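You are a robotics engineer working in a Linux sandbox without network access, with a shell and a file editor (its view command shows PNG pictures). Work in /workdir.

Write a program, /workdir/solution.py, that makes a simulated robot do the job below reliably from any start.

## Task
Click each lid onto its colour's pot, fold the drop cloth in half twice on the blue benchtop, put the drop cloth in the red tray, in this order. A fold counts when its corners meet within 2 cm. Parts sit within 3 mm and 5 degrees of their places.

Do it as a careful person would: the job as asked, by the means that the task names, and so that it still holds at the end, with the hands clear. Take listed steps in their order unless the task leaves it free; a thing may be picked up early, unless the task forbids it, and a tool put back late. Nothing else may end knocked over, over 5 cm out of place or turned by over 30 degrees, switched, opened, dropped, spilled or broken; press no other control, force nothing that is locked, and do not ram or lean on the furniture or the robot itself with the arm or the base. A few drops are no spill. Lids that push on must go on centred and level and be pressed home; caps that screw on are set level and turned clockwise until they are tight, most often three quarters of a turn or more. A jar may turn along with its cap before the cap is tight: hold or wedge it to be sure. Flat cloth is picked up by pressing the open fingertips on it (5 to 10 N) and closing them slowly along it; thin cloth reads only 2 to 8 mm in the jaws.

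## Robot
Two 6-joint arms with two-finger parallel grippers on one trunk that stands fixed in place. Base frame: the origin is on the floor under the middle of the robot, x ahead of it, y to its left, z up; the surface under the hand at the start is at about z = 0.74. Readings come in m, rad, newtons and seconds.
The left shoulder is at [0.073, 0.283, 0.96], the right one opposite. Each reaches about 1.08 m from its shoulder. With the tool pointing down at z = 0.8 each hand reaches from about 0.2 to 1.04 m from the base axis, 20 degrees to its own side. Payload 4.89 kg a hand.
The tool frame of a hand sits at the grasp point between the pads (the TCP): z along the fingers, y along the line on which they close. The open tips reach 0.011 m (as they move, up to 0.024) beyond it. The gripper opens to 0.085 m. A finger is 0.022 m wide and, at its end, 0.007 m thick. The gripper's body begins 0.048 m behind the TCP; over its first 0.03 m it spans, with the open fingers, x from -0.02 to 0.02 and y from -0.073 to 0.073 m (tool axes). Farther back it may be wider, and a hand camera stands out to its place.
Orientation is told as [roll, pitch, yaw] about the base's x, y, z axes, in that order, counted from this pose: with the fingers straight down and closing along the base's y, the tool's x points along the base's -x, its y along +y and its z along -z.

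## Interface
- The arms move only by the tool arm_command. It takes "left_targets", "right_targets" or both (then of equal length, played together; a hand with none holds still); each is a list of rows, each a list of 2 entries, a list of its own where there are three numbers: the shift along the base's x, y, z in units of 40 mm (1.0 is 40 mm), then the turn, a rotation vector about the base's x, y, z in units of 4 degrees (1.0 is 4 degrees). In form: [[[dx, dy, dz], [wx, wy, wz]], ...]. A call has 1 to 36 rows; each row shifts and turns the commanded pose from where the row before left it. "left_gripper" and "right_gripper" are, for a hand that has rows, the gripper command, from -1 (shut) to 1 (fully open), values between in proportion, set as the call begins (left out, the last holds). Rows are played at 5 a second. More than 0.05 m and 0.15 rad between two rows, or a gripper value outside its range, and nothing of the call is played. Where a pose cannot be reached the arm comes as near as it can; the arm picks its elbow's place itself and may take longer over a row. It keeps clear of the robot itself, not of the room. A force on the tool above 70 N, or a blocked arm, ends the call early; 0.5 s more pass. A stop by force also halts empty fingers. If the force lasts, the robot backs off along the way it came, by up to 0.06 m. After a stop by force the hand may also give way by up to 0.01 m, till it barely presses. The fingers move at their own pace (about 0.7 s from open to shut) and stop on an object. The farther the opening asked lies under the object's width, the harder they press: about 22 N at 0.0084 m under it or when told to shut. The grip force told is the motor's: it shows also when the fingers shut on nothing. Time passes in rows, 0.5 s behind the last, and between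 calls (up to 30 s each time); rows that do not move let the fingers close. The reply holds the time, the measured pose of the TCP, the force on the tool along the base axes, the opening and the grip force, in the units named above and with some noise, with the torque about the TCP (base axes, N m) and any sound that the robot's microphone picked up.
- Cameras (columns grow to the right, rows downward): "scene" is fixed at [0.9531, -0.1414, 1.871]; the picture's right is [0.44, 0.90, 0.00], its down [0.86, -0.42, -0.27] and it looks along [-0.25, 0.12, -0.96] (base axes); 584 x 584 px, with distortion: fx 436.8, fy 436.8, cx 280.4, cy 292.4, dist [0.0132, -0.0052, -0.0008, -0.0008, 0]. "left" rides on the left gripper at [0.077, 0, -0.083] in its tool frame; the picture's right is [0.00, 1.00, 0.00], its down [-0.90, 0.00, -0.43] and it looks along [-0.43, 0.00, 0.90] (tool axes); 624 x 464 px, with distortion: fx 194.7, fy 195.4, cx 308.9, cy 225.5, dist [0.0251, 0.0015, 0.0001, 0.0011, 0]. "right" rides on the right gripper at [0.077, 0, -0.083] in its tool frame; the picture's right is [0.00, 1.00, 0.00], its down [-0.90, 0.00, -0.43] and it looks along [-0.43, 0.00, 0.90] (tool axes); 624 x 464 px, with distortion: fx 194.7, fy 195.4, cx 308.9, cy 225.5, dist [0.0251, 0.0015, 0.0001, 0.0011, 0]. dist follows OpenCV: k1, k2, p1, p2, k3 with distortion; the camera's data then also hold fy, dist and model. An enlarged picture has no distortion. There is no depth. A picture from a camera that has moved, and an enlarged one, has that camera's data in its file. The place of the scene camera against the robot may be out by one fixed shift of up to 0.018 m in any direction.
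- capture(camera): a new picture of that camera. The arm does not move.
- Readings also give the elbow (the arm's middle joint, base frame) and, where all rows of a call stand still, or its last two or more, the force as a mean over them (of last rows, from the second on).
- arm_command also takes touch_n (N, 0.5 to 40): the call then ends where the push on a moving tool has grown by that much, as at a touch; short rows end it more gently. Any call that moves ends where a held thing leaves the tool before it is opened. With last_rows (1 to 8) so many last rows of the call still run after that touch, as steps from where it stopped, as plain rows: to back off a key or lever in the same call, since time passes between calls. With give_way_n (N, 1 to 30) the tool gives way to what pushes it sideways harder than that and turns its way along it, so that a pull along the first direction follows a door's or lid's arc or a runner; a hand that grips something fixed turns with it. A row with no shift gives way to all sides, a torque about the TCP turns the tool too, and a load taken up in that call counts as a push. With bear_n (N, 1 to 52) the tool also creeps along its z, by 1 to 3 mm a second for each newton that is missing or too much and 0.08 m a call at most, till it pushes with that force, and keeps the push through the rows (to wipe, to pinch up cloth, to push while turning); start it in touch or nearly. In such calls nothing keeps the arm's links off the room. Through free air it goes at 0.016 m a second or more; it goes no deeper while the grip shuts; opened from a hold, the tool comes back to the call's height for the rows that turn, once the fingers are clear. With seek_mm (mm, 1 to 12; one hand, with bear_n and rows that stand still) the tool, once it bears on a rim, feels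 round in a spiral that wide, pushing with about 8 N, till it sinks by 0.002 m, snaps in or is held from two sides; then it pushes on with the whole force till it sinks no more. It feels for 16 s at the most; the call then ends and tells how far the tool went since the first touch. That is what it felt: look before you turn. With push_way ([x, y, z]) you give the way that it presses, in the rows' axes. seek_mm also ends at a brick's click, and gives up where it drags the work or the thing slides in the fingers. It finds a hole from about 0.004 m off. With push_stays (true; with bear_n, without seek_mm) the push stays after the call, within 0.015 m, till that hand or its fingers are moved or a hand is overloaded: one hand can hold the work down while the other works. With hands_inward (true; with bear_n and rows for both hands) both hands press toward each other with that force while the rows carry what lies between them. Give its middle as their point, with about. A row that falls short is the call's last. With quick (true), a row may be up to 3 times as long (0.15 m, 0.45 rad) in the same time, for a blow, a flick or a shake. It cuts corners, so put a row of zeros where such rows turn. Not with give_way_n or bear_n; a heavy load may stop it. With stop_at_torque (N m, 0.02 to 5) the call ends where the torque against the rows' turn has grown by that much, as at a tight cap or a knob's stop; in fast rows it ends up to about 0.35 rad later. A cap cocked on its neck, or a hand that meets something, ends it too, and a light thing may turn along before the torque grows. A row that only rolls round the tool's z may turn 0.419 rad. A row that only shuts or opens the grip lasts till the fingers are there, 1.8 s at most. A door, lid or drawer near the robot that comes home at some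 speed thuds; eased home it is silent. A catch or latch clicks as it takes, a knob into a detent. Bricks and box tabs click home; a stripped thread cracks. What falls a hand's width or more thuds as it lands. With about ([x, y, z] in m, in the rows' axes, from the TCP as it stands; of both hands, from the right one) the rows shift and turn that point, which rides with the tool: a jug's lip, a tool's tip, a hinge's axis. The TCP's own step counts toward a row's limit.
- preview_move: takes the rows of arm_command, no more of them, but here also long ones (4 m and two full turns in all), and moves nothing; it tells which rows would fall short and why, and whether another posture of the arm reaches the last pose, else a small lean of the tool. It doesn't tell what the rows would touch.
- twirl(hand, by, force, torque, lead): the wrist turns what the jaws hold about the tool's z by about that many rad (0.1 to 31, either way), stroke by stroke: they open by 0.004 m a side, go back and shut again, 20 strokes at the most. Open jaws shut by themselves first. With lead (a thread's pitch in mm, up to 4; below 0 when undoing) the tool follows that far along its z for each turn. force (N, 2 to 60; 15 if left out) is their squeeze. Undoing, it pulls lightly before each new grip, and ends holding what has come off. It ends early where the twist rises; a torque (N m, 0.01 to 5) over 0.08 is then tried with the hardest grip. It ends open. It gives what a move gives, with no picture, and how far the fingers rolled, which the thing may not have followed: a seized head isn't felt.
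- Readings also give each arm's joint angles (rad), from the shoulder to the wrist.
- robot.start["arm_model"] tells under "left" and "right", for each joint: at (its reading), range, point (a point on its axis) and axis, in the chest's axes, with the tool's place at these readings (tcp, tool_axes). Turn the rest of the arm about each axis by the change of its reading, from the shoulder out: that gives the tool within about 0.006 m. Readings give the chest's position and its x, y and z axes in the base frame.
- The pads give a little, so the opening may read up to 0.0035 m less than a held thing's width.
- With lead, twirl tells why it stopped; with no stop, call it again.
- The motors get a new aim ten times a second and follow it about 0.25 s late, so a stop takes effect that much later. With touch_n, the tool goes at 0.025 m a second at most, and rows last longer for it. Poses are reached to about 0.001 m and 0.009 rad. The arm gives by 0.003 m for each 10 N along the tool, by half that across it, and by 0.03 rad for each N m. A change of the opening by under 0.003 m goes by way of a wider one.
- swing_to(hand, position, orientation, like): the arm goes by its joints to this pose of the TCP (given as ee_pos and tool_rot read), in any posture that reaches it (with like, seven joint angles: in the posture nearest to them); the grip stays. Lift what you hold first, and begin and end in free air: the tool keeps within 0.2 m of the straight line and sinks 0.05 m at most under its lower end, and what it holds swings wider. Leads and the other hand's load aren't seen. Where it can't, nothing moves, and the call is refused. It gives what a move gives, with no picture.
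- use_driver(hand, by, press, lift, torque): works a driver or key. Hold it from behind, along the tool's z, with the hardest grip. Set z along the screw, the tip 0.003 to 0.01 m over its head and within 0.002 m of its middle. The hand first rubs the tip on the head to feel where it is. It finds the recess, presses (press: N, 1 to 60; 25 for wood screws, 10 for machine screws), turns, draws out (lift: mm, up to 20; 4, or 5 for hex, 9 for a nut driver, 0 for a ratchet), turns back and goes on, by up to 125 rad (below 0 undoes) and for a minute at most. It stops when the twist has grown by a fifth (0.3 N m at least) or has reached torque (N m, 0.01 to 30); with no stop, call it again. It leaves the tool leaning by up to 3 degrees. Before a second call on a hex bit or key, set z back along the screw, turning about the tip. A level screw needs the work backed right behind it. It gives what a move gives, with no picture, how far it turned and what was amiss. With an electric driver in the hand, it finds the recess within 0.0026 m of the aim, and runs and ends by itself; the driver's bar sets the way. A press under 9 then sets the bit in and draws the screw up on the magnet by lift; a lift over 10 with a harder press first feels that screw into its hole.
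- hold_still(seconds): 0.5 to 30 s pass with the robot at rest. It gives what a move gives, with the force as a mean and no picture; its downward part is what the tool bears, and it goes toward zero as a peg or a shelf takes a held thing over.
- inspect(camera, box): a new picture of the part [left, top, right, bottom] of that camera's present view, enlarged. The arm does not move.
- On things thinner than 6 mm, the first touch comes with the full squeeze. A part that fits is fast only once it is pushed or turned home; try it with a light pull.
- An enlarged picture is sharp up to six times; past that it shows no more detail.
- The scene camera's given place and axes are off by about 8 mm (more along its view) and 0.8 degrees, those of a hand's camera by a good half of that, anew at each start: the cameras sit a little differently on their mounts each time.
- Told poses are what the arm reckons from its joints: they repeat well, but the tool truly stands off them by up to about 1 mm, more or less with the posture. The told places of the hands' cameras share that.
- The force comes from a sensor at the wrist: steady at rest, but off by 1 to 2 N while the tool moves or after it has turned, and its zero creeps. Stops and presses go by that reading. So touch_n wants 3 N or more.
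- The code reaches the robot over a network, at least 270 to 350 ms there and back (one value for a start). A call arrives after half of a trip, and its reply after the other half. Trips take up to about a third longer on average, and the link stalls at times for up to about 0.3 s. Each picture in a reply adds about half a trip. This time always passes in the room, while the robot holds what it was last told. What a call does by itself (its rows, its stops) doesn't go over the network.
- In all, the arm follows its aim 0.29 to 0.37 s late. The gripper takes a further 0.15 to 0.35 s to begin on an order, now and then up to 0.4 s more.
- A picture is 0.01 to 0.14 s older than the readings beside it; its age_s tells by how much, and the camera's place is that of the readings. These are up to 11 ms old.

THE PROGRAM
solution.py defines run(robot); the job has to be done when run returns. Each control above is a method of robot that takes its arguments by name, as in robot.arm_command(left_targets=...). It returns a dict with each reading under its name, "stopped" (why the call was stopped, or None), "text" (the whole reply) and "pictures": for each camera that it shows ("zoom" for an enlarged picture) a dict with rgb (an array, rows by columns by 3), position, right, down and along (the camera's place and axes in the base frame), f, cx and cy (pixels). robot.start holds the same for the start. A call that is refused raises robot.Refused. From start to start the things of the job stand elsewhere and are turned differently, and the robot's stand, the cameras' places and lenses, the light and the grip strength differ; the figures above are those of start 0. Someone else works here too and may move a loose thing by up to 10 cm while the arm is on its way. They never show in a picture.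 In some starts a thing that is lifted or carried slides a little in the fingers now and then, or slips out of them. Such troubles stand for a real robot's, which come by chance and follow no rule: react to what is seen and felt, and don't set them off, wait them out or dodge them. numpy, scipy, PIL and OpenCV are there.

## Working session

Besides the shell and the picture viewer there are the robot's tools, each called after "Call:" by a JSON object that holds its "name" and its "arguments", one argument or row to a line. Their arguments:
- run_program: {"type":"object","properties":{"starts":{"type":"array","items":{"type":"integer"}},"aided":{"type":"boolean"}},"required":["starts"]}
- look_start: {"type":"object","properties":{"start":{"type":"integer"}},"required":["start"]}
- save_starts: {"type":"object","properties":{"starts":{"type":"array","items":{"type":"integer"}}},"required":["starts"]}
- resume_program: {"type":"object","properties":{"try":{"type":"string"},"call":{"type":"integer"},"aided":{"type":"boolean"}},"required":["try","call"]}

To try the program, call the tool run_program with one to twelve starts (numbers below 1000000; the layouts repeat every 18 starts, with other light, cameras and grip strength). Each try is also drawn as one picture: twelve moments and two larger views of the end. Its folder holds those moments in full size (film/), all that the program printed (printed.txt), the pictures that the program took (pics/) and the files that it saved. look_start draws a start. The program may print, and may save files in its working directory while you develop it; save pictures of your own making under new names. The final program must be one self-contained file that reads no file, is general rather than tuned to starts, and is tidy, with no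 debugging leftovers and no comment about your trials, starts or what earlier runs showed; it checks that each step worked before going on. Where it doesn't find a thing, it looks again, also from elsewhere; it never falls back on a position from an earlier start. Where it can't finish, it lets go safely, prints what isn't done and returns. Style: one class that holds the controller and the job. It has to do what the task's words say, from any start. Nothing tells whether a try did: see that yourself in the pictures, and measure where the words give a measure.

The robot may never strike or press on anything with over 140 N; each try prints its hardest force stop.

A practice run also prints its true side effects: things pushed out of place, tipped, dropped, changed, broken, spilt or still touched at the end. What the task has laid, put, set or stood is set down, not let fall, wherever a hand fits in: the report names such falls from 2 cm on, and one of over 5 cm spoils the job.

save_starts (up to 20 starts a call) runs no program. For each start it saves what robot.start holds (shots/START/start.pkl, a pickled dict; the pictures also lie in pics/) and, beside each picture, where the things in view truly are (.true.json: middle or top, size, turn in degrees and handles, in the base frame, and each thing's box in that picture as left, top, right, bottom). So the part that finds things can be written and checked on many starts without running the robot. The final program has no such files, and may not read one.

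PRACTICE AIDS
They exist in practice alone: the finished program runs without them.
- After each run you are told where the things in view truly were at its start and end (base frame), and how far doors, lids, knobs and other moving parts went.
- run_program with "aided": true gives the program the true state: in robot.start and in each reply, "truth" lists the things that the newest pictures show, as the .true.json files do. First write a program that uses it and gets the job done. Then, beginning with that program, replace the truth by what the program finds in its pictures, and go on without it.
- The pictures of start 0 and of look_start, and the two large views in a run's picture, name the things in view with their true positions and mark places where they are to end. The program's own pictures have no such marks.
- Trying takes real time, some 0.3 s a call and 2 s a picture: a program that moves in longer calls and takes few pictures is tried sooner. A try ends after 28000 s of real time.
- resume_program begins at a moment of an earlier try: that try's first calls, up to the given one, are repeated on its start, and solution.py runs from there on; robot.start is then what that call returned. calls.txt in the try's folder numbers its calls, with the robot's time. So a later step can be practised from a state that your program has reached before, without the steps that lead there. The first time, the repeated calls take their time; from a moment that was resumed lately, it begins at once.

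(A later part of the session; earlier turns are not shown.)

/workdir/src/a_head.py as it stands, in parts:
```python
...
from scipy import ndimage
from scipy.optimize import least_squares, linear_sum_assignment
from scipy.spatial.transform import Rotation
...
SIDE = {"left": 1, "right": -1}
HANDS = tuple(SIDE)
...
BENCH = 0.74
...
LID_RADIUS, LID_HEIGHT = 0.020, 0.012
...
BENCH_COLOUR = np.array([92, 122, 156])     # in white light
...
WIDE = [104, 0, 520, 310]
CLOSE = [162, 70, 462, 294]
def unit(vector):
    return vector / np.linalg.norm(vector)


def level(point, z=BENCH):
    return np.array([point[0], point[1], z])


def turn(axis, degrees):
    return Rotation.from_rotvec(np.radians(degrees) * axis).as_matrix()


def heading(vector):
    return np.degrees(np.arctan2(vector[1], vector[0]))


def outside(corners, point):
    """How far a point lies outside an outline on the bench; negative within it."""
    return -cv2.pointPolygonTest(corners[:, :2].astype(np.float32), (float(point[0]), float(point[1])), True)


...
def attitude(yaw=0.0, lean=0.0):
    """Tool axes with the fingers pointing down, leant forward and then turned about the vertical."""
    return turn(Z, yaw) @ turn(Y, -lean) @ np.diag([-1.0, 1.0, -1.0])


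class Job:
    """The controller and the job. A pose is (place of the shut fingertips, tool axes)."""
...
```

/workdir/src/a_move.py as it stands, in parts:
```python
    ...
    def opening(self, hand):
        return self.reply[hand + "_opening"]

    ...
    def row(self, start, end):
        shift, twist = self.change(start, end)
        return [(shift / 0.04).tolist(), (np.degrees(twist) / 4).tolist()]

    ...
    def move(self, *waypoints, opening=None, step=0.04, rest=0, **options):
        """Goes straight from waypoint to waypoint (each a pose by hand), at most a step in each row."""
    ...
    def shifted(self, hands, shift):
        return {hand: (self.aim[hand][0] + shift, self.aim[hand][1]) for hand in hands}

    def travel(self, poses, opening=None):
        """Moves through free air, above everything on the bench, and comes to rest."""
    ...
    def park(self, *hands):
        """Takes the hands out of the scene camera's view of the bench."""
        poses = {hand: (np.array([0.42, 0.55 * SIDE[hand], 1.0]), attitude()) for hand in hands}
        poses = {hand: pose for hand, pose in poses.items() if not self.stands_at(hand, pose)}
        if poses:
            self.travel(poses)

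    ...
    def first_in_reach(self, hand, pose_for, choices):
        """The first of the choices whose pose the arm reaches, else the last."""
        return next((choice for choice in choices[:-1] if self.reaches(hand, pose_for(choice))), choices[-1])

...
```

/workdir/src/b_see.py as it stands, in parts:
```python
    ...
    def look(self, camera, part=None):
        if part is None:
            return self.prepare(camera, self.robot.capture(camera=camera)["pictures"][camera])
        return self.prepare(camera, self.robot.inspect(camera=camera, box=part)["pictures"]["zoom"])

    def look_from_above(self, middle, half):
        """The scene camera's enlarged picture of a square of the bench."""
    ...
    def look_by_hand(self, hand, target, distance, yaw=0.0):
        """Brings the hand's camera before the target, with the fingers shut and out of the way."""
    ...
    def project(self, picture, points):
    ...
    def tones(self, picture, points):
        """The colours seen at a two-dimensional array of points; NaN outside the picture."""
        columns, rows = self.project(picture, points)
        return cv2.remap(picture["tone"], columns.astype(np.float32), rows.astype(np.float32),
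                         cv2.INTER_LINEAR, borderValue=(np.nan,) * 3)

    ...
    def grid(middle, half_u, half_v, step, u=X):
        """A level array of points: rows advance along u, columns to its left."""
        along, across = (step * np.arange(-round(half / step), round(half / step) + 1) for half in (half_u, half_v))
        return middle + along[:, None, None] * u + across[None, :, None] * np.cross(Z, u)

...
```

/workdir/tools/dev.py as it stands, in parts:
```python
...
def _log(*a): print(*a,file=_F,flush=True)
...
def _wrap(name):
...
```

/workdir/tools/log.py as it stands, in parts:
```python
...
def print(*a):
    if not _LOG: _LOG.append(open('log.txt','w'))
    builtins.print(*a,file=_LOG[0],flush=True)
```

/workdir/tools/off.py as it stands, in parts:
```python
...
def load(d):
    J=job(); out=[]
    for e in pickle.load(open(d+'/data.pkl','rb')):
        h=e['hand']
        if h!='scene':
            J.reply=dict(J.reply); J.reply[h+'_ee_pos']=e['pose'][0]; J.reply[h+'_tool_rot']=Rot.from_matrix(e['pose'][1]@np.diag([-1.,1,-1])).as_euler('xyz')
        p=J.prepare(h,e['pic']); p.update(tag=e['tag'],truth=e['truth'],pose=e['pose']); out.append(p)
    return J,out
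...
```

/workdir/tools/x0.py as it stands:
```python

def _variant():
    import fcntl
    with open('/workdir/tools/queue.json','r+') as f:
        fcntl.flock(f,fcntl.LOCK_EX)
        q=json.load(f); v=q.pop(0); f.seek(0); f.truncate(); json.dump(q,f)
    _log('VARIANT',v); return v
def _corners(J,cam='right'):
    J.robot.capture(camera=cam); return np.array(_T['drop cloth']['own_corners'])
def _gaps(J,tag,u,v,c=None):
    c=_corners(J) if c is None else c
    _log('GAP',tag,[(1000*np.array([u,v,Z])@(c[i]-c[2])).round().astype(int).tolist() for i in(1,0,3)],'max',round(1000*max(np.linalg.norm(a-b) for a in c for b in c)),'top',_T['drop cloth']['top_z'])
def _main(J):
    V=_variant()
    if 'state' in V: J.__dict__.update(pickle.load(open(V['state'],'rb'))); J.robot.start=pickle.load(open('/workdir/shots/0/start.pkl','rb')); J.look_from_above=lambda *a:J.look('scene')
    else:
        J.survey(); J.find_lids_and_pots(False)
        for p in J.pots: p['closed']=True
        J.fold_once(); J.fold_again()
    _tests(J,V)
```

View /tmp/m.png

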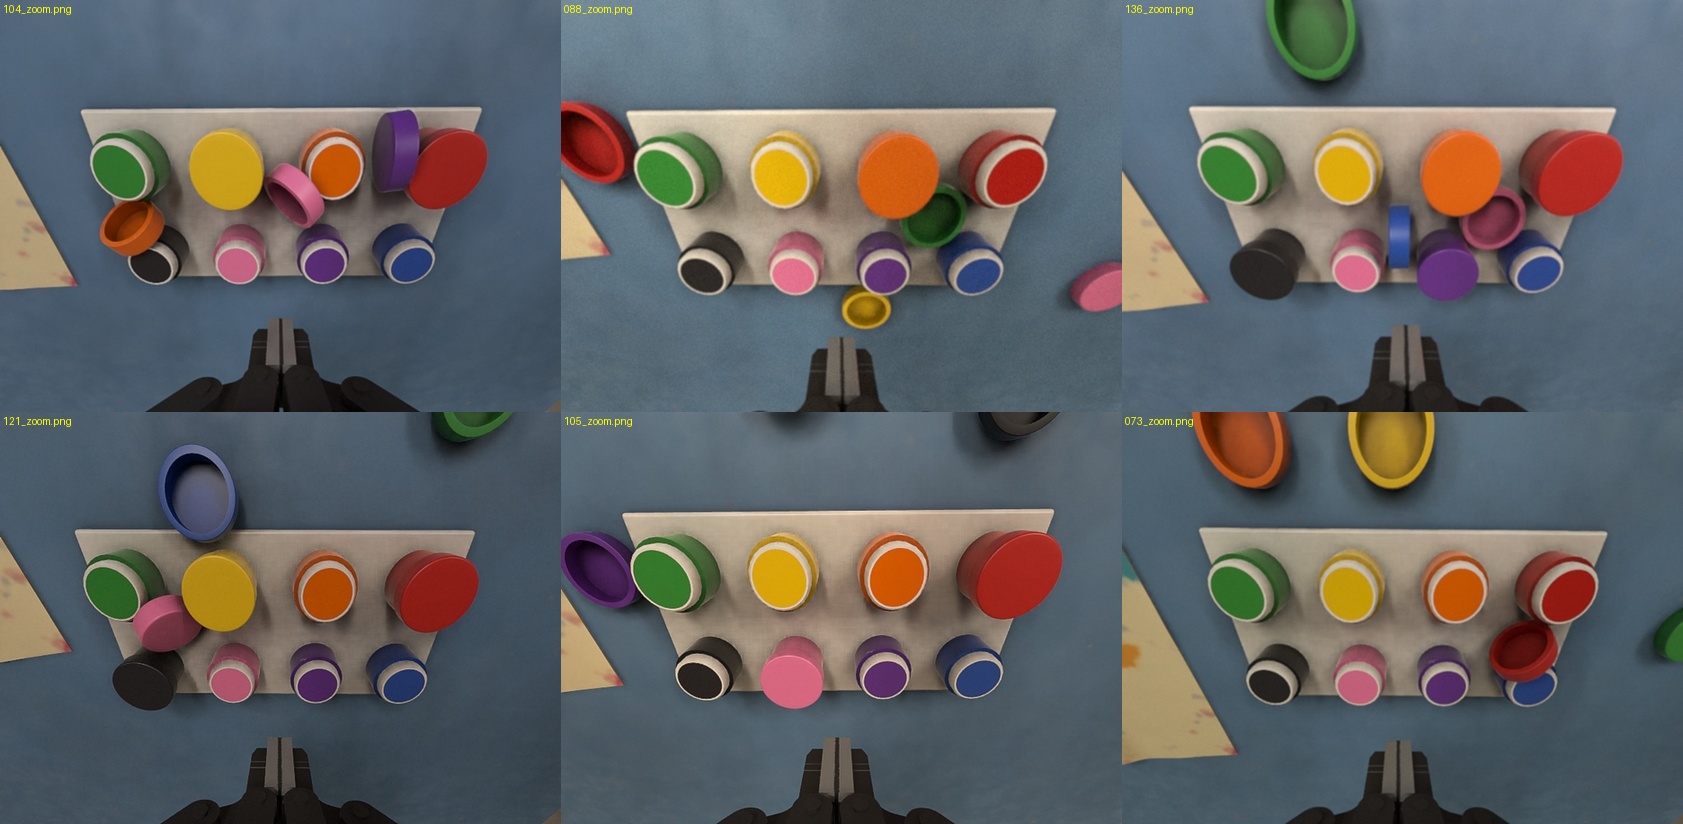

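```bash
cd /workdir && cat > src/c_stray.py <<'E'
    # ------------------------------------------------------------------ a lid that has slipped out

    def silhouette(self, picture, middle, tilt, height):
        """The outline in a picture of a cylinder as wide as a lid, tilted by a rotation vector."""
        angles = np.radians(np.arange(0, 360, 6))
        rims = np.column_stack([LID_RADIUS * np.cos(angles), LID_RADIUS * np.sin(angles), np.resize([-0.5, 0.5], 60) * height])
        pixels = np.column_stack(self.project(picture, middle + Rotation.from_rotvec(tilt).apply(rims)))
        return cv2.convexHull(pixels.astype(np.float32))[:, 0]

    def signs_of(self, picture, own_pot):
        """For each pixel: 1 where it shows this pot's lid, -1 where not, 0 where a pot may hide or mimic it."""
        colour = np.exp(picture["tone"]) * BENCH_COLOUR
        light = colour.mean(axis=2, keepdims=True)
        hue = (colour - light) / np.maximum(np.linalg.norm(colour - light, axis=2, keepdims=True), 0.35 * light + 10)
        rivals = [self.hue(np.zeros(3))] + [pot["hue"] for pot in self.pots if pot is not own_pot]
        own = np.argmin([np.linalg.norm(hue - some, axis=2) for some in [own_pot["hue"]] + rivals], axis=0) == 0
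        if np.linalg.norm(own_pot["hue"]) < 0.6:
            own &= light[..., 0] < 75
        signs = np.where(own, 1.0, -1.0)
        for pot in self.pots:
            outline = self.silhouette(picture, level(pot["place"], BENCH + 0.023), np.zeros(3), 0.034)
            covered = cv2.fillConvexPoly(np.zeros(own.shape, np.uint8), outline.round().astype(np.int32), 1) > 0
            signs[covered & (~own | (pot is own_pot))] = 0
        return signs

    def likeliest(self, pictures, pot, near, half):
        """The rough middle of this pot's lid, however it lies."""
        grids = np.array([self.grid(level(near, BENCH + height), half, half, 0.002) for height in (0.008, 0.017, 0.026)])
        votes = np.zeros(grids.shape[:-1])
        for picture in pictures:
            marked = dict(picture, tone=self.signs_of(picture, pot).clip(0).astype(np.float32))
            votes += [cv2.GaussianBlur(np.nan_to_num(self.tones(marked, points)), (0, 0), 5) for points in grids]
        ranked = grids.reshape(-1, 3)[np.argsort(-votes, axis=None)]
        return next(place for place in ranked if outside(self.cloth, place) > 0 > outside(self.bench, place) + 0.01)

    def fit_lid(self, pictures, pot, near):
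        """The middle and the upward axis of this pot's lid, or None if it is not in the pictures."""
        sums = [np.cumsum(cv2.GaussianBlur(self.signs_of(picture, pot), (0, 0), 1.5), axis=1) for picture in pictures]
        near = self.likeliest(pictures, pot, near, 0.1)

        def misfit(guess):
            total = 0.0
            for picture, row_sums in zip(pictures, sums):
                outline = self.silhouette(picture, near + 0.02 * guess[:3], level(guess[3:], 0), LID_HEIGHT)
                rise = np.roll(outline[:, 1], -1) - np.roll(outline[:, 1], 1)
                pixel = np.linalg.norm(near - picture["position"]) / picture["f"]
                total -= ndimage.map_coordinates(row_sums, outline.T[::-1], order=1, mode="nearest") @ rise / 2 * pixel ** 2
            return total / len(pictures) / (np.pi * LID_RADIUS ** 2)

        guesses = [np.zeros(5)] + [np.r_[0, 0, 0, 1.1 * turn(Z, yaw)[:2, 0]] for yaw in range(0, 360, 45)]
        best = min((minimize(misfit, guess, method="Nelder-Mead", tol=0.01,
                             options={"initial_simplex": guess + 0.3 * np.eye(6, 5)}) for guess in guesses),
                   key=lambda fit: fit.fun)
        axis = Rotation.from_rotvec(level(best.x[3:], 0)).apply(Z)
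        return (near + 0.02 * best.x[:3], axis * np.sign(axis[2]), best.fun) if best.fun < -0.1 else None

E
sed -i 's/from scipy.optimize import least_squares, linear_sum_assignment/from scipy.optimize import least_squares, minimize/' src/a_head.py; grep -n linear_sum src/*.py
cat > tools/x6.py <<'E'

def _load(J):
    K.update(_variant()); J.__dict__.update(pickle.load(open('/workdir/runs/%s/drop.pkl'%K['run'],'rb')))
    J.robot.start=dict(J.robot.start,pictures={'scene':J.robot.capture(camera='scene')['pictures']['scene']})
def _main(J):
    _load(J)
    if K.get('prev'):
        for hand,side in SIDE.items():
            for yaw in (0,90,-90):
                for p in ([.6,0,.95],[.7,.1,1.0]):
                    r=J.robot.preview_move(**{hand+'_targets':[J.row(J.aim[hand],(np.array(p),turn(X,-90*side)@attitude(yaw)))]}); _log('PREV',hand,yaw,p,r['text'][:260])
    strays=[t for n,t in _T.items() if n.endswith('lid') and t.get('tilt',0)>5]; out=[]
    for t in strays:
        c=np.array(t['centre'])+[.004,-.004,0]
        J.park('left'); pics=[J.look_from_above(c+[.03,.03,0],.2)]
        pics+=[J.look_by_hand('left',c,.19,yaw) for yaw in(-70,0,70)]
        out.append((t,[{k:v for k,v in p.items() if k!='rgb'} for p in pics]))
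    pickle.dump(out,open('views.pkl','wb'))
E
python3 -c "
import json
json.dump([{'run':'047_start%d'%s,'prev':s==235} for s in (235,242,243,246,247,251)],open('tools/queue.json','w'))"
./mk tools/dev.py tools/x0.py tools/x6.py
```

```text
1044 solution.py
```

Call:
{"name": "resume_program", "arguments": {
  "try": "047_start235",
  "call": 85,
  "aided": true
}}

```text
start 235: the program ran to its end; ended at 207 s after 46 calls; force stops 0; side effects: none; picture: runs/048_start235/film.png
truly, at the start (base frame, m): red pot lid middle [0.741, 0.264, 0.746], turned 4.0 degrees; orange pot lid middle [0.611, 0.209, 0.746], turned -29.0 degrees; yellow pot lid middle [0.692, 0.331, 0.746], turned -31.0 degrees; green pot lid middle [0.667, 0.42, 0.746], turned -95.0 degrees; blue pot lid middle [0.74, 0.511, 0.746], turned -67.0 degrees; purple pot lid middle [0.765, 0.349, 0.746], turned -170.0 degrees; pink pot lid middle [0.822, 0.455, 0.746], turned 171.0 degrees; black pot lid middle [0.596, 0.325, 0.746], turned -121.0 degrees; drop cloth middle [0.79, -0.09, 0.741], its own corners [[0.638, 0.107, 0.741], [0.643, -0.29, 0.741], [0.94, -0.283, 0.741], [0.935, 0.105, 0.741]], 100% lying open; blue benchtop top [0.935, -0.05, 0.74], turned 0.0 degrees; cloth tray top [0.901, -0.447, 0.744], turned -88.0 degrees; paint pot set middle [0.865, 0.285, 0.758], turned -90.0 degrees
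truly, at the end (base frame, m): red pot lid middle [0.836, 0.374, 0.774], turned 4.0 degrees; orange pot lid middle [0.87, 0.186, 0.766], turned -143.0 degrees; yellow pot lid middle [0.836, 0.254, 0.774], turned -31.0 degrees; green pot lid middle [0.667, 0.42, 0.746], turned -95.0 degrees; blue pot lid middle [0.74, 0.511, 0.746], turned -67.0 degrees; purple pot lid middle [0.828, 0.347, 0.766], turned -174.0 degrees; pink pot lid middle [0.852, 0.292, 0.766], turned 139.0 degrees; black pot lid middle [0.596, 0.325, 0.746], turned -121.0 degrees; drop cloth middle [0.79, -0.09, 0.741], its own corners [[0.638, 0.107, 0.741], [0.643, -0.29, 0.741], [0.94, -0.283, 0.741], [0.935, 0.105, 0.741]], 100% lying open; blue benchtop top [0.935, -0.05, 0.74], turned 0.0 degrees; cloth tray top [0.901, -0.447, 0.744], turned -88.0 degrees; paint pot set middle [0.866, 0.284, 0.758], turned -90.0 degrees
```

Call:
{"name": "resume_program", "arguments": {
  "try": "047_start242",
  "call": 71,
  "aided": true
}}

```text
start 242: the program ran to its end; ended at 189 s after 34 calls; force stops 0; side effects: none; picture: runs/049_start242/film.png
truly, at the start (base frame, m): red pot lid middle [0.75, 0.335, 0.746], turned 8.0 degrees; orange pot lid middle [0.667, 0.346, 0.746], turned 110.0 degrees; yellow pot lid middle [0.639, 0.487, 0.746], turned -50.0 degrees; green pot lid middle [0.744, 0.454, 0.746], turned 30.0 degrees; blue pot lid middle [0.719, 0.536, 0.746], turned 115.0 degrees; purple pot lid middle [0.684, 0.255, 0.746], turned 57.0 degrees; pink pot lid middle [0.924, 0.596, 0.746], turned 174.0 degrees; black pot lid middle [0.599, 0.23, 0.746], turned 4.0 degrees; drop cloth middle [0.764, 0.006, 0.741], its own corners [[0.602, 0.194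, 0.741], [0.628, -0.202, 0.741], [0.925, -0.178, 0.741], [0.898, 0.208, 0.741]], 100% lying open; blue benchtop top [0.935, 0.05, 0.74], turned 0.0 degrees; cloth tray top [0.785, -0.374, 0.744], turned -104.0 degrees; paint pot set middle [0.865, 0.385, 0.758], turned -90.0 degrees
truly, at the end (base frame, m): red pot lid middle [0.823, 0.241, 0.746], turned -94.0 degrees; orange pot lid middle [0.835, 0.415, 0.774], turned 110.0 degrees; yellow pot lid middle [0.946, 0.407, 0.746], turned -22.0 degrees; green pot lid middle [0.864, 0.444, 0.752], turned -120.0 degrees; blue pot lid middle [0.719, 0.536, 0.746], turned 115.0 degrees; purple pot lid middle [0.684, 0.255, 0.746], turned 57.0 degrees; pink pot lid middle [0.924, 0.596, 0.746], turned 174.0 degrees; black pot lid middle [0.599, 0.23, 0.746], turned 4.0 degrees; drop cloth middle [0.764, 0.006, 0.741], its own corners [[0.602, 0.194, 0.741], [0.628, -0.202, 0.741], [0.925, -0.178, 0.741], [0.898, 0.208, 0.741]], 100% lying open; blue benchtop top [0.935, 0.05, 0.74], turned 0.0 degrees; cloth tray top [0.785, -0.374, 0.744], turned -104.0 degrees; paint pot set middle [0.865, 0.385, 0.758], turned -90.0 degrees
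```

Call:
{"name": "resume_program", "arguments": {
  "try": "047_start243",
  "call": 111,
  "aided": true
}}

```text
start 243: the program ran to its end; ended at 261 s after 34 calls; force stops 0; side effects: none; picture: runs/050_start243/film.png
truly, at the start (base frame, m): red pot lid middle [0.739, 0.282, 0.746], turned 44.0 degrees; orange pot lid middle [0.662, 0.086, 0.746], turned -109.0 degrees; yellow pot lid middle [0.607, 0.192, 0.746], turned 15.0 degrees; green pot lid middle [0.834, 0.391, 0.746], turned 146.0 degrees; blue pot lid middle [0.638, 0.279, 0.746], turned -44.0 degrees; purple pot lid middle [0.764, 0.169, 0.746], turned 1.0 degrees; pink pot lid middle [0.751, 0.443, 0.746], turned 40.0 degrees; black pot lid middle [0.751, 0.08, 0.746], turned -91.0 degrees; drop cloth middle [0.82, -0.191, 0.741], its own corners [[0.651, -0.009, 0.741], [0.692, -0.404, 0.741], [0.987, -0.37, 0.741], [0.947, 0.016, 0.741]], 100% lying open; blue benchtop top [0.935, -0.15, 0.74], turned 0.0 degrees; cloth tray top [0.876, -0.541, 0.744], turned -86.0 degrees; paint pot set middle [0.865, 0.185, 0.758], turned -90.0 degrees
truly, at the end (base frame, m): red pot lid middle [0.835, 0.275, 0.774], turned 44.0 degrees; orange pot lid middle [0.835, 0.215, 0.774], turned -108.0 degrees; yellow pot lid middle [0.607, 0.192, 0.746], turned 15.0 degrees; green pot lid middle [0.775, 0.143, 0.746], turned -90.0 degrees; blue pot lid middle [0.874, 0.183, 0.766], turned 0.0 degrees; purple pot lid middle [0.895, 0.215, 0.774], turned 1.0 degrees; pink pot lid middle [0.866, 0.244, 0.752], turned 72.0 degrees; black pot lid middle [0.895, 0.095, 0.774], turned -91.0 degrees; drop cloth middle [0.82, -0.191, 0.741], its own corners [[0.651, -0.009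, 0.741], [0.692, -0.404, 0.741], [0.987, -0.37, 0.741], [0.947, 0.016, 0.741]], 100% lying open; blue benchtop top [0.935, -0.15, 0.74], turned 0.0 degrees; cloth tray top [0.876, -0.541, 0.744], turned -86.0 degrees; paint pot set middle [0.865, 0.185, 0.758], turned -90.0 degrees
```

Call:
{"name": "resume_program", "arguments": {
  "try": "047_start246",
  "call": 97,
  "aided": true
}}

```text
start 246: the program ran to its end; ended at 245 s after 34 calls; force stops 0; side effects: none; picture: runs/051_start246/film.png
truly, at the start (base frame, m): red pot lid middle [0.695, 0.322, 0.746], turned -108.0 degrees; orange pot lid middle [0.636, 0.142, 0.746], turned -159.0 degrees; yellow pot lid middle [0.665, 0.409, 0.746], turned -71.0 degrees; green pot lid middle [0.711, 0.251, 0.746], turned -22.0 degrees; blue pot lid middle [0.634, 0.214, 0.746], turned 66.0 degrees; purple pot lid middle [0.71, 0.105, 0.746], turned -48.0 degrees; pink pot lid middle [0.93, 0.445, 0.746], turned 13.0 degrees; black pot lid middle [0.63, 0.28, 0.746], turned -4.0 degrees; drop cloth middle [0.764, -0.133, 0.741], its own corners [[0.592, 0.047, 0.741], [0.639, -0.348, 0.741], [0.934, -0.309, 0.741], [0.887, 0.076, 0.741]], 100% lying open; blue benchtop top [0.935, -0.1, 0.74], turned 0.0 degrees; cloth tray top [0.875, -0.538, 0.744], turned -99.0 degrees; paint pot set middle [0.865, 0.235, 0.758], turned -90.0 degrees
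truly, at the end (base frame, m): red pot lid middle [0.835, 0.324, 0.774], turned -107.0 degrees; orange pot lid middle [0.636, 0.142, 0.746], turned -159.0 degrees; yellow pot lid middle [0.836, 0.204, 0.774], turned -71.0 degrees; green pot lid middle [0.75, 0.328, 0.746], turned -162.0 degrees; blue pot lid middle [0.793, 0.194, 0.749], turned -140.0 degrees; purple pot lid middle [0.71, 0.105, 0.746], turned -48.0 degrees; pink pot lid middle [0.858, 0.167, 0.765], turned -9.0 degrees; black pot lid middle [0.896, 0.145, 0.774], turned 35.0 degrees; drop cloth middle [0.764, -0.133, 0.741], its own corners [[0.592, 0.047, 0.741], [0.639, -0.348, 0.741], [0.934, -0.309, 0.741], [0.887, 0.076, 0.741]], 100% lying open; blue benchtop top [0.935, -0.1, 0.74], turned 0.0 degrees; cloth tray top [0.875, -0.538, 0.744], turned -99.0 degrees; paint pot set middle [0.866, 0.234, 0.758], turned -90.0 degrees
```

Call:
{"name": "resume_program", "arguments": {
  "try": "047_start247",
  "call": 84,
  "aided": true
}}

```text
start 247: the program ran to its end; ended at 215 s after 34 calls; force stops 0; side effects: none; picture: runs/052_start247/film.png
truly, at the start (base frame, m): red pot lid middle [0.615, 0.26, 0.746], turned -79.0 degrees; orange pot lid middle [0.63, 0.364, 0.746], turned -10.0 degrees; yellow pot lid middle [0.632, 0.433, 0.746], turned 131.0 degrees; green pot lid middle [0.631, 0.529, 0.746], turned 51.0 degrees; blue pot lid middle [0.739, 0.294, 0.746], turned -99.0 degrees; purple pot lid middle [0.707, 0.2, 0.746], turned 118.0 degrees; pink pot lid middle [0.727, 0.376, 0.746], turned -140.0 degrees; black pot lid middle [0.775, 0.532, 0.746], turned 120.0 degrees; drop cloth middle [0.786, -0.043, 0.741], its own corners [[0.622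, 0.144, 0.741], [0.652, -0.252, 0.741], [0.948, -0.227, 0.741], [0.919, 0.16, 0.741]], 100% lying open; blue benchtop top [0.935, 0.0, 0.74], turned 0.0 degrees; cloth tray top [0.896, -0.389, 0.744], turned -111.0 degrees; paint pot set middle [0.865, 0.335, 0.758], turned -90.0 degrees
truly, at the end (base frame, m): red pot lid middle [0.834, 0.424, 0.774], turned -79.0 degrees; orange pot lid middle [0.63, 0.364, 0.746], turned -10.0 degrees; yellow pot lid middle [0.632, 0.433, 0.746], turned 131.0 degrees; green pot lid middle [0.631, 0.529, 0.746], turned 51.0 degrees; blue pot lid middle [0.749, 0.313, 0.746], turned -103.0 degrees; purple pot lid middle [0.835, 0.193, 0.746], turned 96.0 degrees; pink pot lid middle [0.895, 0.304, 0.774], turned -140.0 degrees; black pot lid middle [0.759, 0.417, 0.746], turned -32.0 degrees; drop cloth middle [0.786, -0.043, 0.741], its own corners [[0.622, 0.144, 0.741], [0.652, -0.252, 0.741], [0.948, -0.227, 0.741], [0.919, 0.16, 0.741]], 100% lying open; blue benchtop top [0.935, 0.0, 0.74], turned 0.0 degrees; cloth tray top [0.896, -0.389, 0.744], turned -111.0 degrees; paint pot set middle [0.865, 0.334, 0.758], turned -90.0 degrees
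```

```bash
cd /workdir && grep PREV runs/048_*/log.txt | cut -c1-200; cat > tools/st.py <<'E'
import sys,glob,pickle,time,numpy as np,cv2
G={}; exec(''.join(open(p).read() for p in sorted(glob.glob('/workdir/src/[a-z]_*.py'))),G); globals().update(G)
REF=dict(red=(200,40,35),orange=(235,115,25),yellow=(235,195,40),green=(55,140,55),blue=(40,70,160),purple=(100,45,130),pink=(230,120,160),black=(40,40,40))
tiles=[]
for d in sorted(glob.glob('/workdir/runs/*/views.pkl')):
    s=d.split('start')[1].split('/')[0]
    J=Job.__new__(Job); J.__dict__.update(pickle.load(open(f'/workdir/runs/047_start{s}/drop.pkl','rb')))
    for t,pics in pickle.load(open(d,'rb')):
        n=t['name'].split()[0]; c=np.array(t['centre']); h=J.hue(np.log(np.array(REF[n])/BENCH_COLOUR))
        pot=min(J.pots,key=lambda p:np.linalg.norm(p['hue']-h)); t0=time.time()
        r=J.likeliest(pics[:1],pot,c+[.03,.03,0],.2); f=J.fit_lid(pics[1:],pot,c)
        print(s,n,'tilt',t['tilt'],'rough',np.round(1000*(r-c)),'fit',None if f is None else (np.round(1000*(f[0]-c),1).tolist(),round(np.degrees(np.arccos(f[1][2]))),round(heading(f[1])),round(float(f[2]),2)),'%.1fs'%(time.time()-t0))
        row=[]
        for p in pics[1:]:
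            im=(np.exp(p['tone'])*BENCH_COLOUR).clip(0,255).astype(np.uint8); sg=J.signs_of(p,pot)
            im[sg<0]=im[sg<0]//2+60; im[sg==0]//=3
            if f is not None:
                w=np.cross(Z,f[1]); o=J.silhouette(p,f[0],unit(w)*np.arccos(f[1][2]),LID_HEIGHT); cv2.polylines(im,[o.round().astype(np.int32)],True,(0,255,255),1)
            x,y=[int(a) for a in J.project(p,c)]; row.append(cv2.getRectSubPix(im,(130,130),(x,y)))
        tiles.append(np.hstack(row))
while len(tiles)%4: tiles.append(0*tiles[0])
cv2.imwrite('/tmp/m.png',np.vstack([np.hstack(tiles[i:i+4]) for i in range(0,len(tiles),4)])[...,::-1])
E
./py tools/st.py
```

```text
PREV left 0 [0.6, 0, 0.95] left hand would fall short: row 1 (row 1: the arm can't take that pose from this posture; short by 0.009 m and 0.035 rad; another posture of the arm reaches the last pose)
PREV left 0 [0.7, 0.1, 1.0] every row is in reach
PREV left 90 [0.6, 0, 0.95] left hand would fall short: row 1 (row 1: the arm can't take that pose from this posture; short by 0.013 m and 0.07 rad; another posture of the arm reaches the last pose)
PREV left 90 [0.7, 0.1, 1.0] every row is in reach
PREV left -90 [0.6, 0, 0.95] every row is in reach
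PREV left -90 [0.7, 0.1, 1.0] every row is in reach
PREV right 0 [0.6, 0, 0.95] right hand would fall short: row 1 (row 1: the arm can't take that pose from this posture; short by 0.009 m and 0.017 rad; another posture of the arm reaches the last pose)
PREV right 0 [0.7, 0.1, 1.0] every row is in reach
PREV right 90 [0.6, 0, 0.95] every row is in reach
PREV right 90 [0.7, 0.1, 1.0] every row is in reach
PREV right -90 [0.6, 0, 0.95] right hand would fall short: row 1 (row 1: the arm can't take that pose from this posture; short by 0.015 m and 0.052 rad; another posture of the arm reaches the last pos
PREV right -90 [0.7, 0.1, 1.0] every row is in reach
235 orange tilt 117 rough [  4.   0. -18.] fit ([1.5, 0.1, 0.1], 36, -126, -0.98) 0.9s
235 purple tilt 90 rough [  4.   6. -18.] fit ([1.3, 3.1, 1.0], 84, 110, -0.41) 0.9s
235 pink tilt 120 rough [  6.   2. -18.] fit ([1.4, 0.6, 0.1], 57, -47, -0.8) 0.9s
242 red tilt 180 rough [4. 2. 2.] fit ([1.2, 0.4, 2.2], 13, -16, -1.16) 0.9s
242 yellow tilt 180 rough [ 4.  2. 11.] fit ([-0.8, 0.9, 2.0], 16, -151, -1.22) 0.9s
242 green tilt 180 rough [ 6.  8. -4.] fit ([0.2, 0.7, 4.5], 26, -37, -1.21) 0.9s
243 green tilt 180 rough [-4. -2.  2.] fit ([-0.2, -1.2, 1.3], 18, -7, -1.25) 0.9s
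243 blue tilt 90 rough [ -4.  10. -18.] fit ([-1.4, -1.6, 0.6], 90, -97, -0.61) 0.8s
243 pink tilt 180 rough [-4.  4. -4.] fit ([-0.3, -1.0, 3.6], 22, -21, -1.34) 0.8s
246 green tilt 180 rough [-2.  4.  2.] fit ([0.1, 0.2, 0.4], 6, 107, -1.06) 0.8s
246 blue tilt 170 rough [ 0.  6. -1.] fit ([-0.5, 0.6, 2.5], 9, -152, -1.12) 0.9s
246 pink tilt 51 rough [  2.  12. -17.] fit ([-0.9, -0.1, 0.0], 49, 48, -0.82) 0.8s
247 blue tilt 180 rough [ 2. -2.  2.] fit ([0.6, -0.8, 1.5], 10, 38, -1.28) 0.9s
247 purple tilt 180 rough [ 2. -2.  2.] fit ([1.4, -1.2, 2.3], 15, -81, -1.19) 0.8s
247 black tilt 180 rough [ 4. -2.  2.] fit ([2.1, -0.8, 3.2], 28, 17, -1.12) 0.8s
```

View /tmp/m.png

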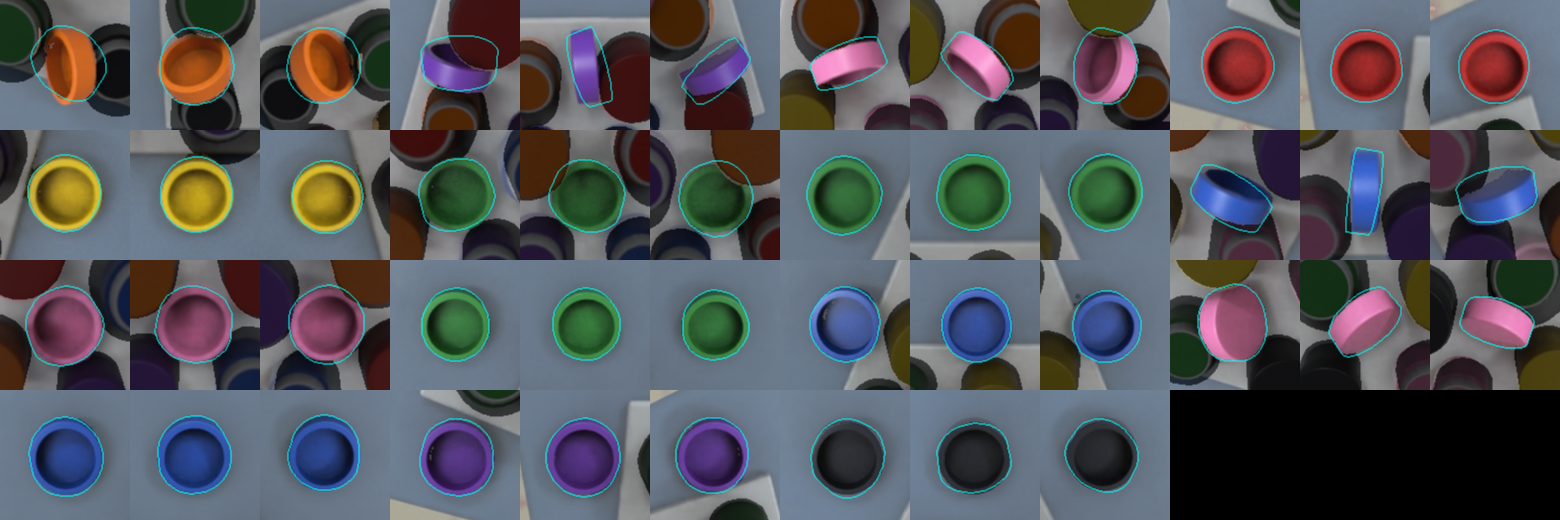

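```bash
cd /workdir && python3 - <<'E'
p='src/c_stray.py'; s=open(p).read()
s=s.replace('0.35 * light + 10','0.5 * light + 10').replace('signs = np.where(own, 1.0, -1.0)','own = ndimage.binary_erosion(own)\n        signs = np.where(own, 1.0, -1.0)')
s=s.replace('rivals = [self.hue(np.zeros(3))] +','rivals = [0.65 * self.hue(np.zeros(3))] +')
s+='''    def free_spot(self, lids):
        """A clear place before the pots that both hands reach."""
        def merit(spot):
            rooms = [np.linalg.norm(spot - level(lid["place"])) - LID_RADIUS for lid in lids]
            return min(*rooms, outside(self.cloth, spot), 0.05) - 0.03 * spot[1]

        middle = level([self.bench[0, 0] + 0.1, np.mean([pot["place"][1] for pot in self.pots])])
        return max(self.grid(middle, 0.05, 0.12, 0.01).reshape(-1, 3), key=merit)

    def lay_flat(self, middle, axis, spot):
        """Takes a lid that stands on edge by its top, which clears the pots, and tips it over on the spot."""
        hand, yaw = "left", heading(axis) % 180 - 90
        among_pots = any(np.linalg.norm(pot["place"] - middle) < 0.055 for pot in self.pots)
        top = level(middle + 0.016 * unit(Z - axis[2] * axis), BENCH + (0.041 if among_pots else 0.035))
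        lean = self.first_in_reach(hand, lambda lean: (top + 0.04 * Z, turn(Y, -lean) @ attitude(yaw)), (0, 10, 20))
        axes = turn(Y, -lean) @ attitude(yaw)
        self.travel({hand: (top + 0.02 * Z, axes)}, 0.034)
        self.move({hand: (top, axes)}, step=0.004, rest=1, touch_n=5)
        self.move(self.shifted([hand], 0), opening=0.004)
        self.move(self.shifted([hand], 0.042 * Z), step=0.01)
        if self.opening(hand) > 0.007:
            self.move({hand: (spot - 0.02 * Y + 0.082 * Z, attitude())}, step=0.02)
            self.look(hand, CLOSE)
            self.move({hand: (spot + 0.045 * Z, turn(X, -40) @ attitude())}, step=0.02, rest=1)
            self.move(self.shifted([hand], -0.013 * Z), step=0.003, touch_n=4)
        self.move(self.shifted([hand], 0), opening=0.026)
        self.move(self.shifted([hand], 0.015 * Y), self.shifted([hand], 0.02 * Y + 0.05 * Z), step=0.01)

    def turn_over(self, middle, spot):
        """Feels for the lid's hollow. If that is up, lifts the lid on spread fingers and passes it to the
        right hand, which sets it down on the spot. False if it already lies right way up."""
        lean = self.first_in_reach("left", lambda lean: (middle + 0.05 * Z, attitude(0, lean)), (0, 10, 20))
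        self.travel({"left": (middle + 0.035 * Z, attitude(0, lean))}, 0.0)
        self.move(self.shifted(["left"], -0.045 * Z), step=0.003, touch_n=4)
        if self.aim["left"][0][2] > middle[2] + 0.001 + 0.011 * np.sin(np.radians(lean)):
            return False
        self.move(self.shifted(["left"], 0.0015 * Z), opening=0.018, rest=2)
        self.move(self.shifted(["left"], 0.05 * Z), step=0.01)
        meeting = np.array([0.7, 0.12, 0.9])
        giving, taking = turn(X, -90) @ attitude(0, lean), turn(X, 90) @ attitude(90)
        self.travel({"left": (meeting, giving), "right": (meeting - 0.04 * Y, taking)})
        self.move(self.shifted(["right"], 0), opening=0.054)
        self.look("right", WIDE)
        self.move({"right": (meeting + 0.008 * Y, taking)}, step=0.01, rest=1)
        self.move(self.shifted(["right"], 0), opening=0.03)
        self.move(self.shifted(["left"], 0), opening=0.0)
        self.move(self.shifted(["left"], 0.06 * Y), step=0.02)
        self.park("left")
        self.look("right", WIDE)
        self.travel({"right": (spot + 0.03 * Z, attitude(0, 0))})
        self.move(self.shifted(["right"], -0.03 * Z), step=0.003, touch_n=4)
        self.move(self.shifted(["right"], 0), opening=0.05)
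        return True

    def retrieve(self, pot, others):
        """Finds the lid that has slipped out and, where need be, lays it right way up on a clear place."""
        near, spot = self.aim["left"][0], self.free_spot(others)
        for _ in range(5):
            self.park(*HANDS)
            near = self.likeliest([self.look_from_above(near, 0.3)], pot, near, 0.3)
            found = self.fit_lid([self.look_by_hand("left", near, 0.19, yaw) for yaw in (70, 0, -70)], pot, near)
            if found is None:
                continue
            middle, axis, _ = found
            if middle[2] > BENCH + 0.018:
                self.lay_flat(middle, axis, spot)
            elif not self.turn_over(middle, spot):
                return

'''
open(p,'w').write(s)
E
./py tools/st.py
cat > tools/x7.py <<'E'

REF=dict(red=(200,40,35),orange=(235,115,25),yellow=(235,195,40),green=(55,140,55),blue=(40,70,160),purple=(100,45,130),pink=(230,120,160),black=(40,40,40))
for _n in 'likeliest fit_lid lay_flat turn_over free_spot'.split(): _wrap(_n)
def _retrieve(J,n):
    h=J.hue(np.log(np.array(REF[n])/BENCH_COLOUR)); pot=min(J.pots,key=lambda p:np.linalg.norm(p['hue']-h)); name=n+' pot lid'
    def fit(*a):
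        t=_T[name]; _log('TRUE',n,t['centre'],t.get('tilt',0)); return Job.fit_lid(J,*a)
    J.fit_lid=fit
    J.travel({'left':(level(_T[name]['centre'],.86)-.03*X,attitude(0,12))})
    J.retrieve(pot,[{'place':np.array(t['centre'])} for m,t in _T.items() if m.endswith('lid') and m!=name])
    print(n,_T[name]['centre'],_T[name].get('tilt',0))
def _main(J):
    _load(J)
    for n in K['lids']: _retrieve(J,n)
E
echo '[{"run":"047_start243","lids":["green","blue"]}]' > tools/queue.json
./mk tools/dev.py tools/x0.py tools/x6.py tools/x7.py
```

```text
235 orange tilt 117 rough [  4.   0. -18.] fit ([2.4, 0.2, -0.3], 60, -161, -0.91) 0.9s
235 purple tilt 90 rough [  6.   6. -18.] fit ([3.1, 8.7, 8.4], 88, 134, -0.3) 0.8s
235 pink tilt 120 rough [  6.   2. -18.] fit ([1.9, 3.0, 1.5], 59, -43, -0.71) 0.9s
242 red tilt 180 rough [4. 2. 2.] fit ([1.6, 0.4, 0.9], 19, -32, -1.08) 0.8s
242 yellow tilt 180 rough [6. 4. 2.] fit ([-0.3, 0.9, 1.9], 19, -38, -1.15) 0.8s
242 green tilt 180 rough [ 6.  8. -4.] fit ([0.2, 0.5, 3.3], 32, -37, -1.09) 0.8s
243 green tilt 180 rough [-4. -2.  2.] fit ([0.1, -1.4, -0.7], 19, -5, -1.13) 0.9s
243 blue tilt 90 rough [ -4.  12. -18.] fit ([-0.5, -2.0, 0.7], 86, 77, -0.39) 0.9s
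243 pink tilt 180 rough [-4.  4. -4.] fit ([-0.2, -1.0, 8.5], 35, 11, -1.21) 0.8s
246 green tilt 180 rough [-2.  4.  2.] fit ([0.7, -0.1, 0.6], 18, -20, -0.95) 0.9s
246 blue tilt 170 rough [-2.  6. -1.] fit ([0.3, 0.2, 2.5], 26, -23, -0.81) 0.8s
246 pink tilt 51 rough [  2.  12. -17.] fit ([-2.0, -0.0, -0.9], 52, 50, -0.72) 0.9s
247 blue tilt 180 rough [ 2. -2.  2.] fit ([0.9, -0.7, 1.1], 16, 52, -1.18) 0.8s
247 purple tilt 180 rough [ 2. -2.  2.] fit ([1.7, -1.3, 2.3], 25, -47, -1.04) 0.9s
247 black tilt 180 rough [ 4. -2.  2.] fit ([2.8, -0.7, 0.9], 31, 16, -1.01) 0.8s
1128 solution.py
```

Call:
{"name": "resume_program", "arguments": {
  "try": "047_start243",
  "call": 111,
  "aided": true
}}

```text
start 243: the program ran to its end; ended at 440 s after 114 calls; force stops 0; side effects: pots lid green on the floor; pots lid blue is still touched; picture: runs/053_start243/film.png
truly, at the start (base frame, m): red pot lid middle [0.739, 0.282, 0.746], turned 44.0 degrees; orange pot lid middle [0.662, 0.086, 0.746], turned -109.0 degrees; yellow pot lid middle [0.607, 0.192, 0.746], turned 15.0 degrees; green pot lid middle [0.834, 0.391, 0.746], turned 146.0 degrees; blue pot lid middle [0.638, 0.279, 0.746], turned -44.0 degrees; purple pot lid middle [0.764, 0.169, 0.746], turned 1.0 degrees; pink pot lid middle [0.751, 0.443, 0.746], turned 40.0 degrees; black pot lid middle [0.751, 0.08, 0.746], turned -91.0 degrees; drop cloth middle [0.82, -0.191, 0.741], its own corners [[0.651, -0.009, 0.741], [0.692, -0.404, 0.741], [0.987, -0.37, 0.741], [0.947, 0.016, 0.741]], 100% lying open; blue benchtop top [0.935, -0.15, 0.74], turned 0.0 degrees; cloth tray top [0.876, -0.541, 0.744], turned -86.0 degrees; paint pot set middle [0.865, 0.185, 0.758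], turned -90.0 degrees
truly, at the end (base frame, m): red pot lid middle [0.835, 0.274, 0.774], turned 44.0 degrees; orange pot lid middle [0.835, 0.214, 0.774], turned -108.0 degrees; yellow pot lid middle [0.607, 0.192, 0.746], turned 15.0 degrees; green pot lid middle [0.39, 0.091, 0.006], turned -15.0 degrees; blue pot lid middle [0.619, 0.071, 0.746], turned -63.0 degrees; purple pot lid middle [0.895, 0.214, 0.774], turned 1.0 degrees; pink pot lid middle [0.866, 0.243, 0.752], turned 72.0 degrees; black pot lid middle [0.895, 0.094, 0.774], turned -91.0 degrees; drop cloth middle [0.822, -0.184, 0.742], its own corners [[0.652, -0.008, 0.741], [0.684, -0.369, 0.741], [0.981, -0.371, 0.741], [0.946, 0.024, 0.741]], 97% lying open; blue benchtop top [0.935, -0.15, 0.74], turned 0.0 degrees; cloth tray top [0.876, -0.541, 0.744], turned -86.0 degrees; paint pot set middle [0.865, 0.184, 0.758], turned -90.0 degrees
green [0.39, 0.091, 0.006] 0
blue [0.619, 0.071, 0.746] 0
```

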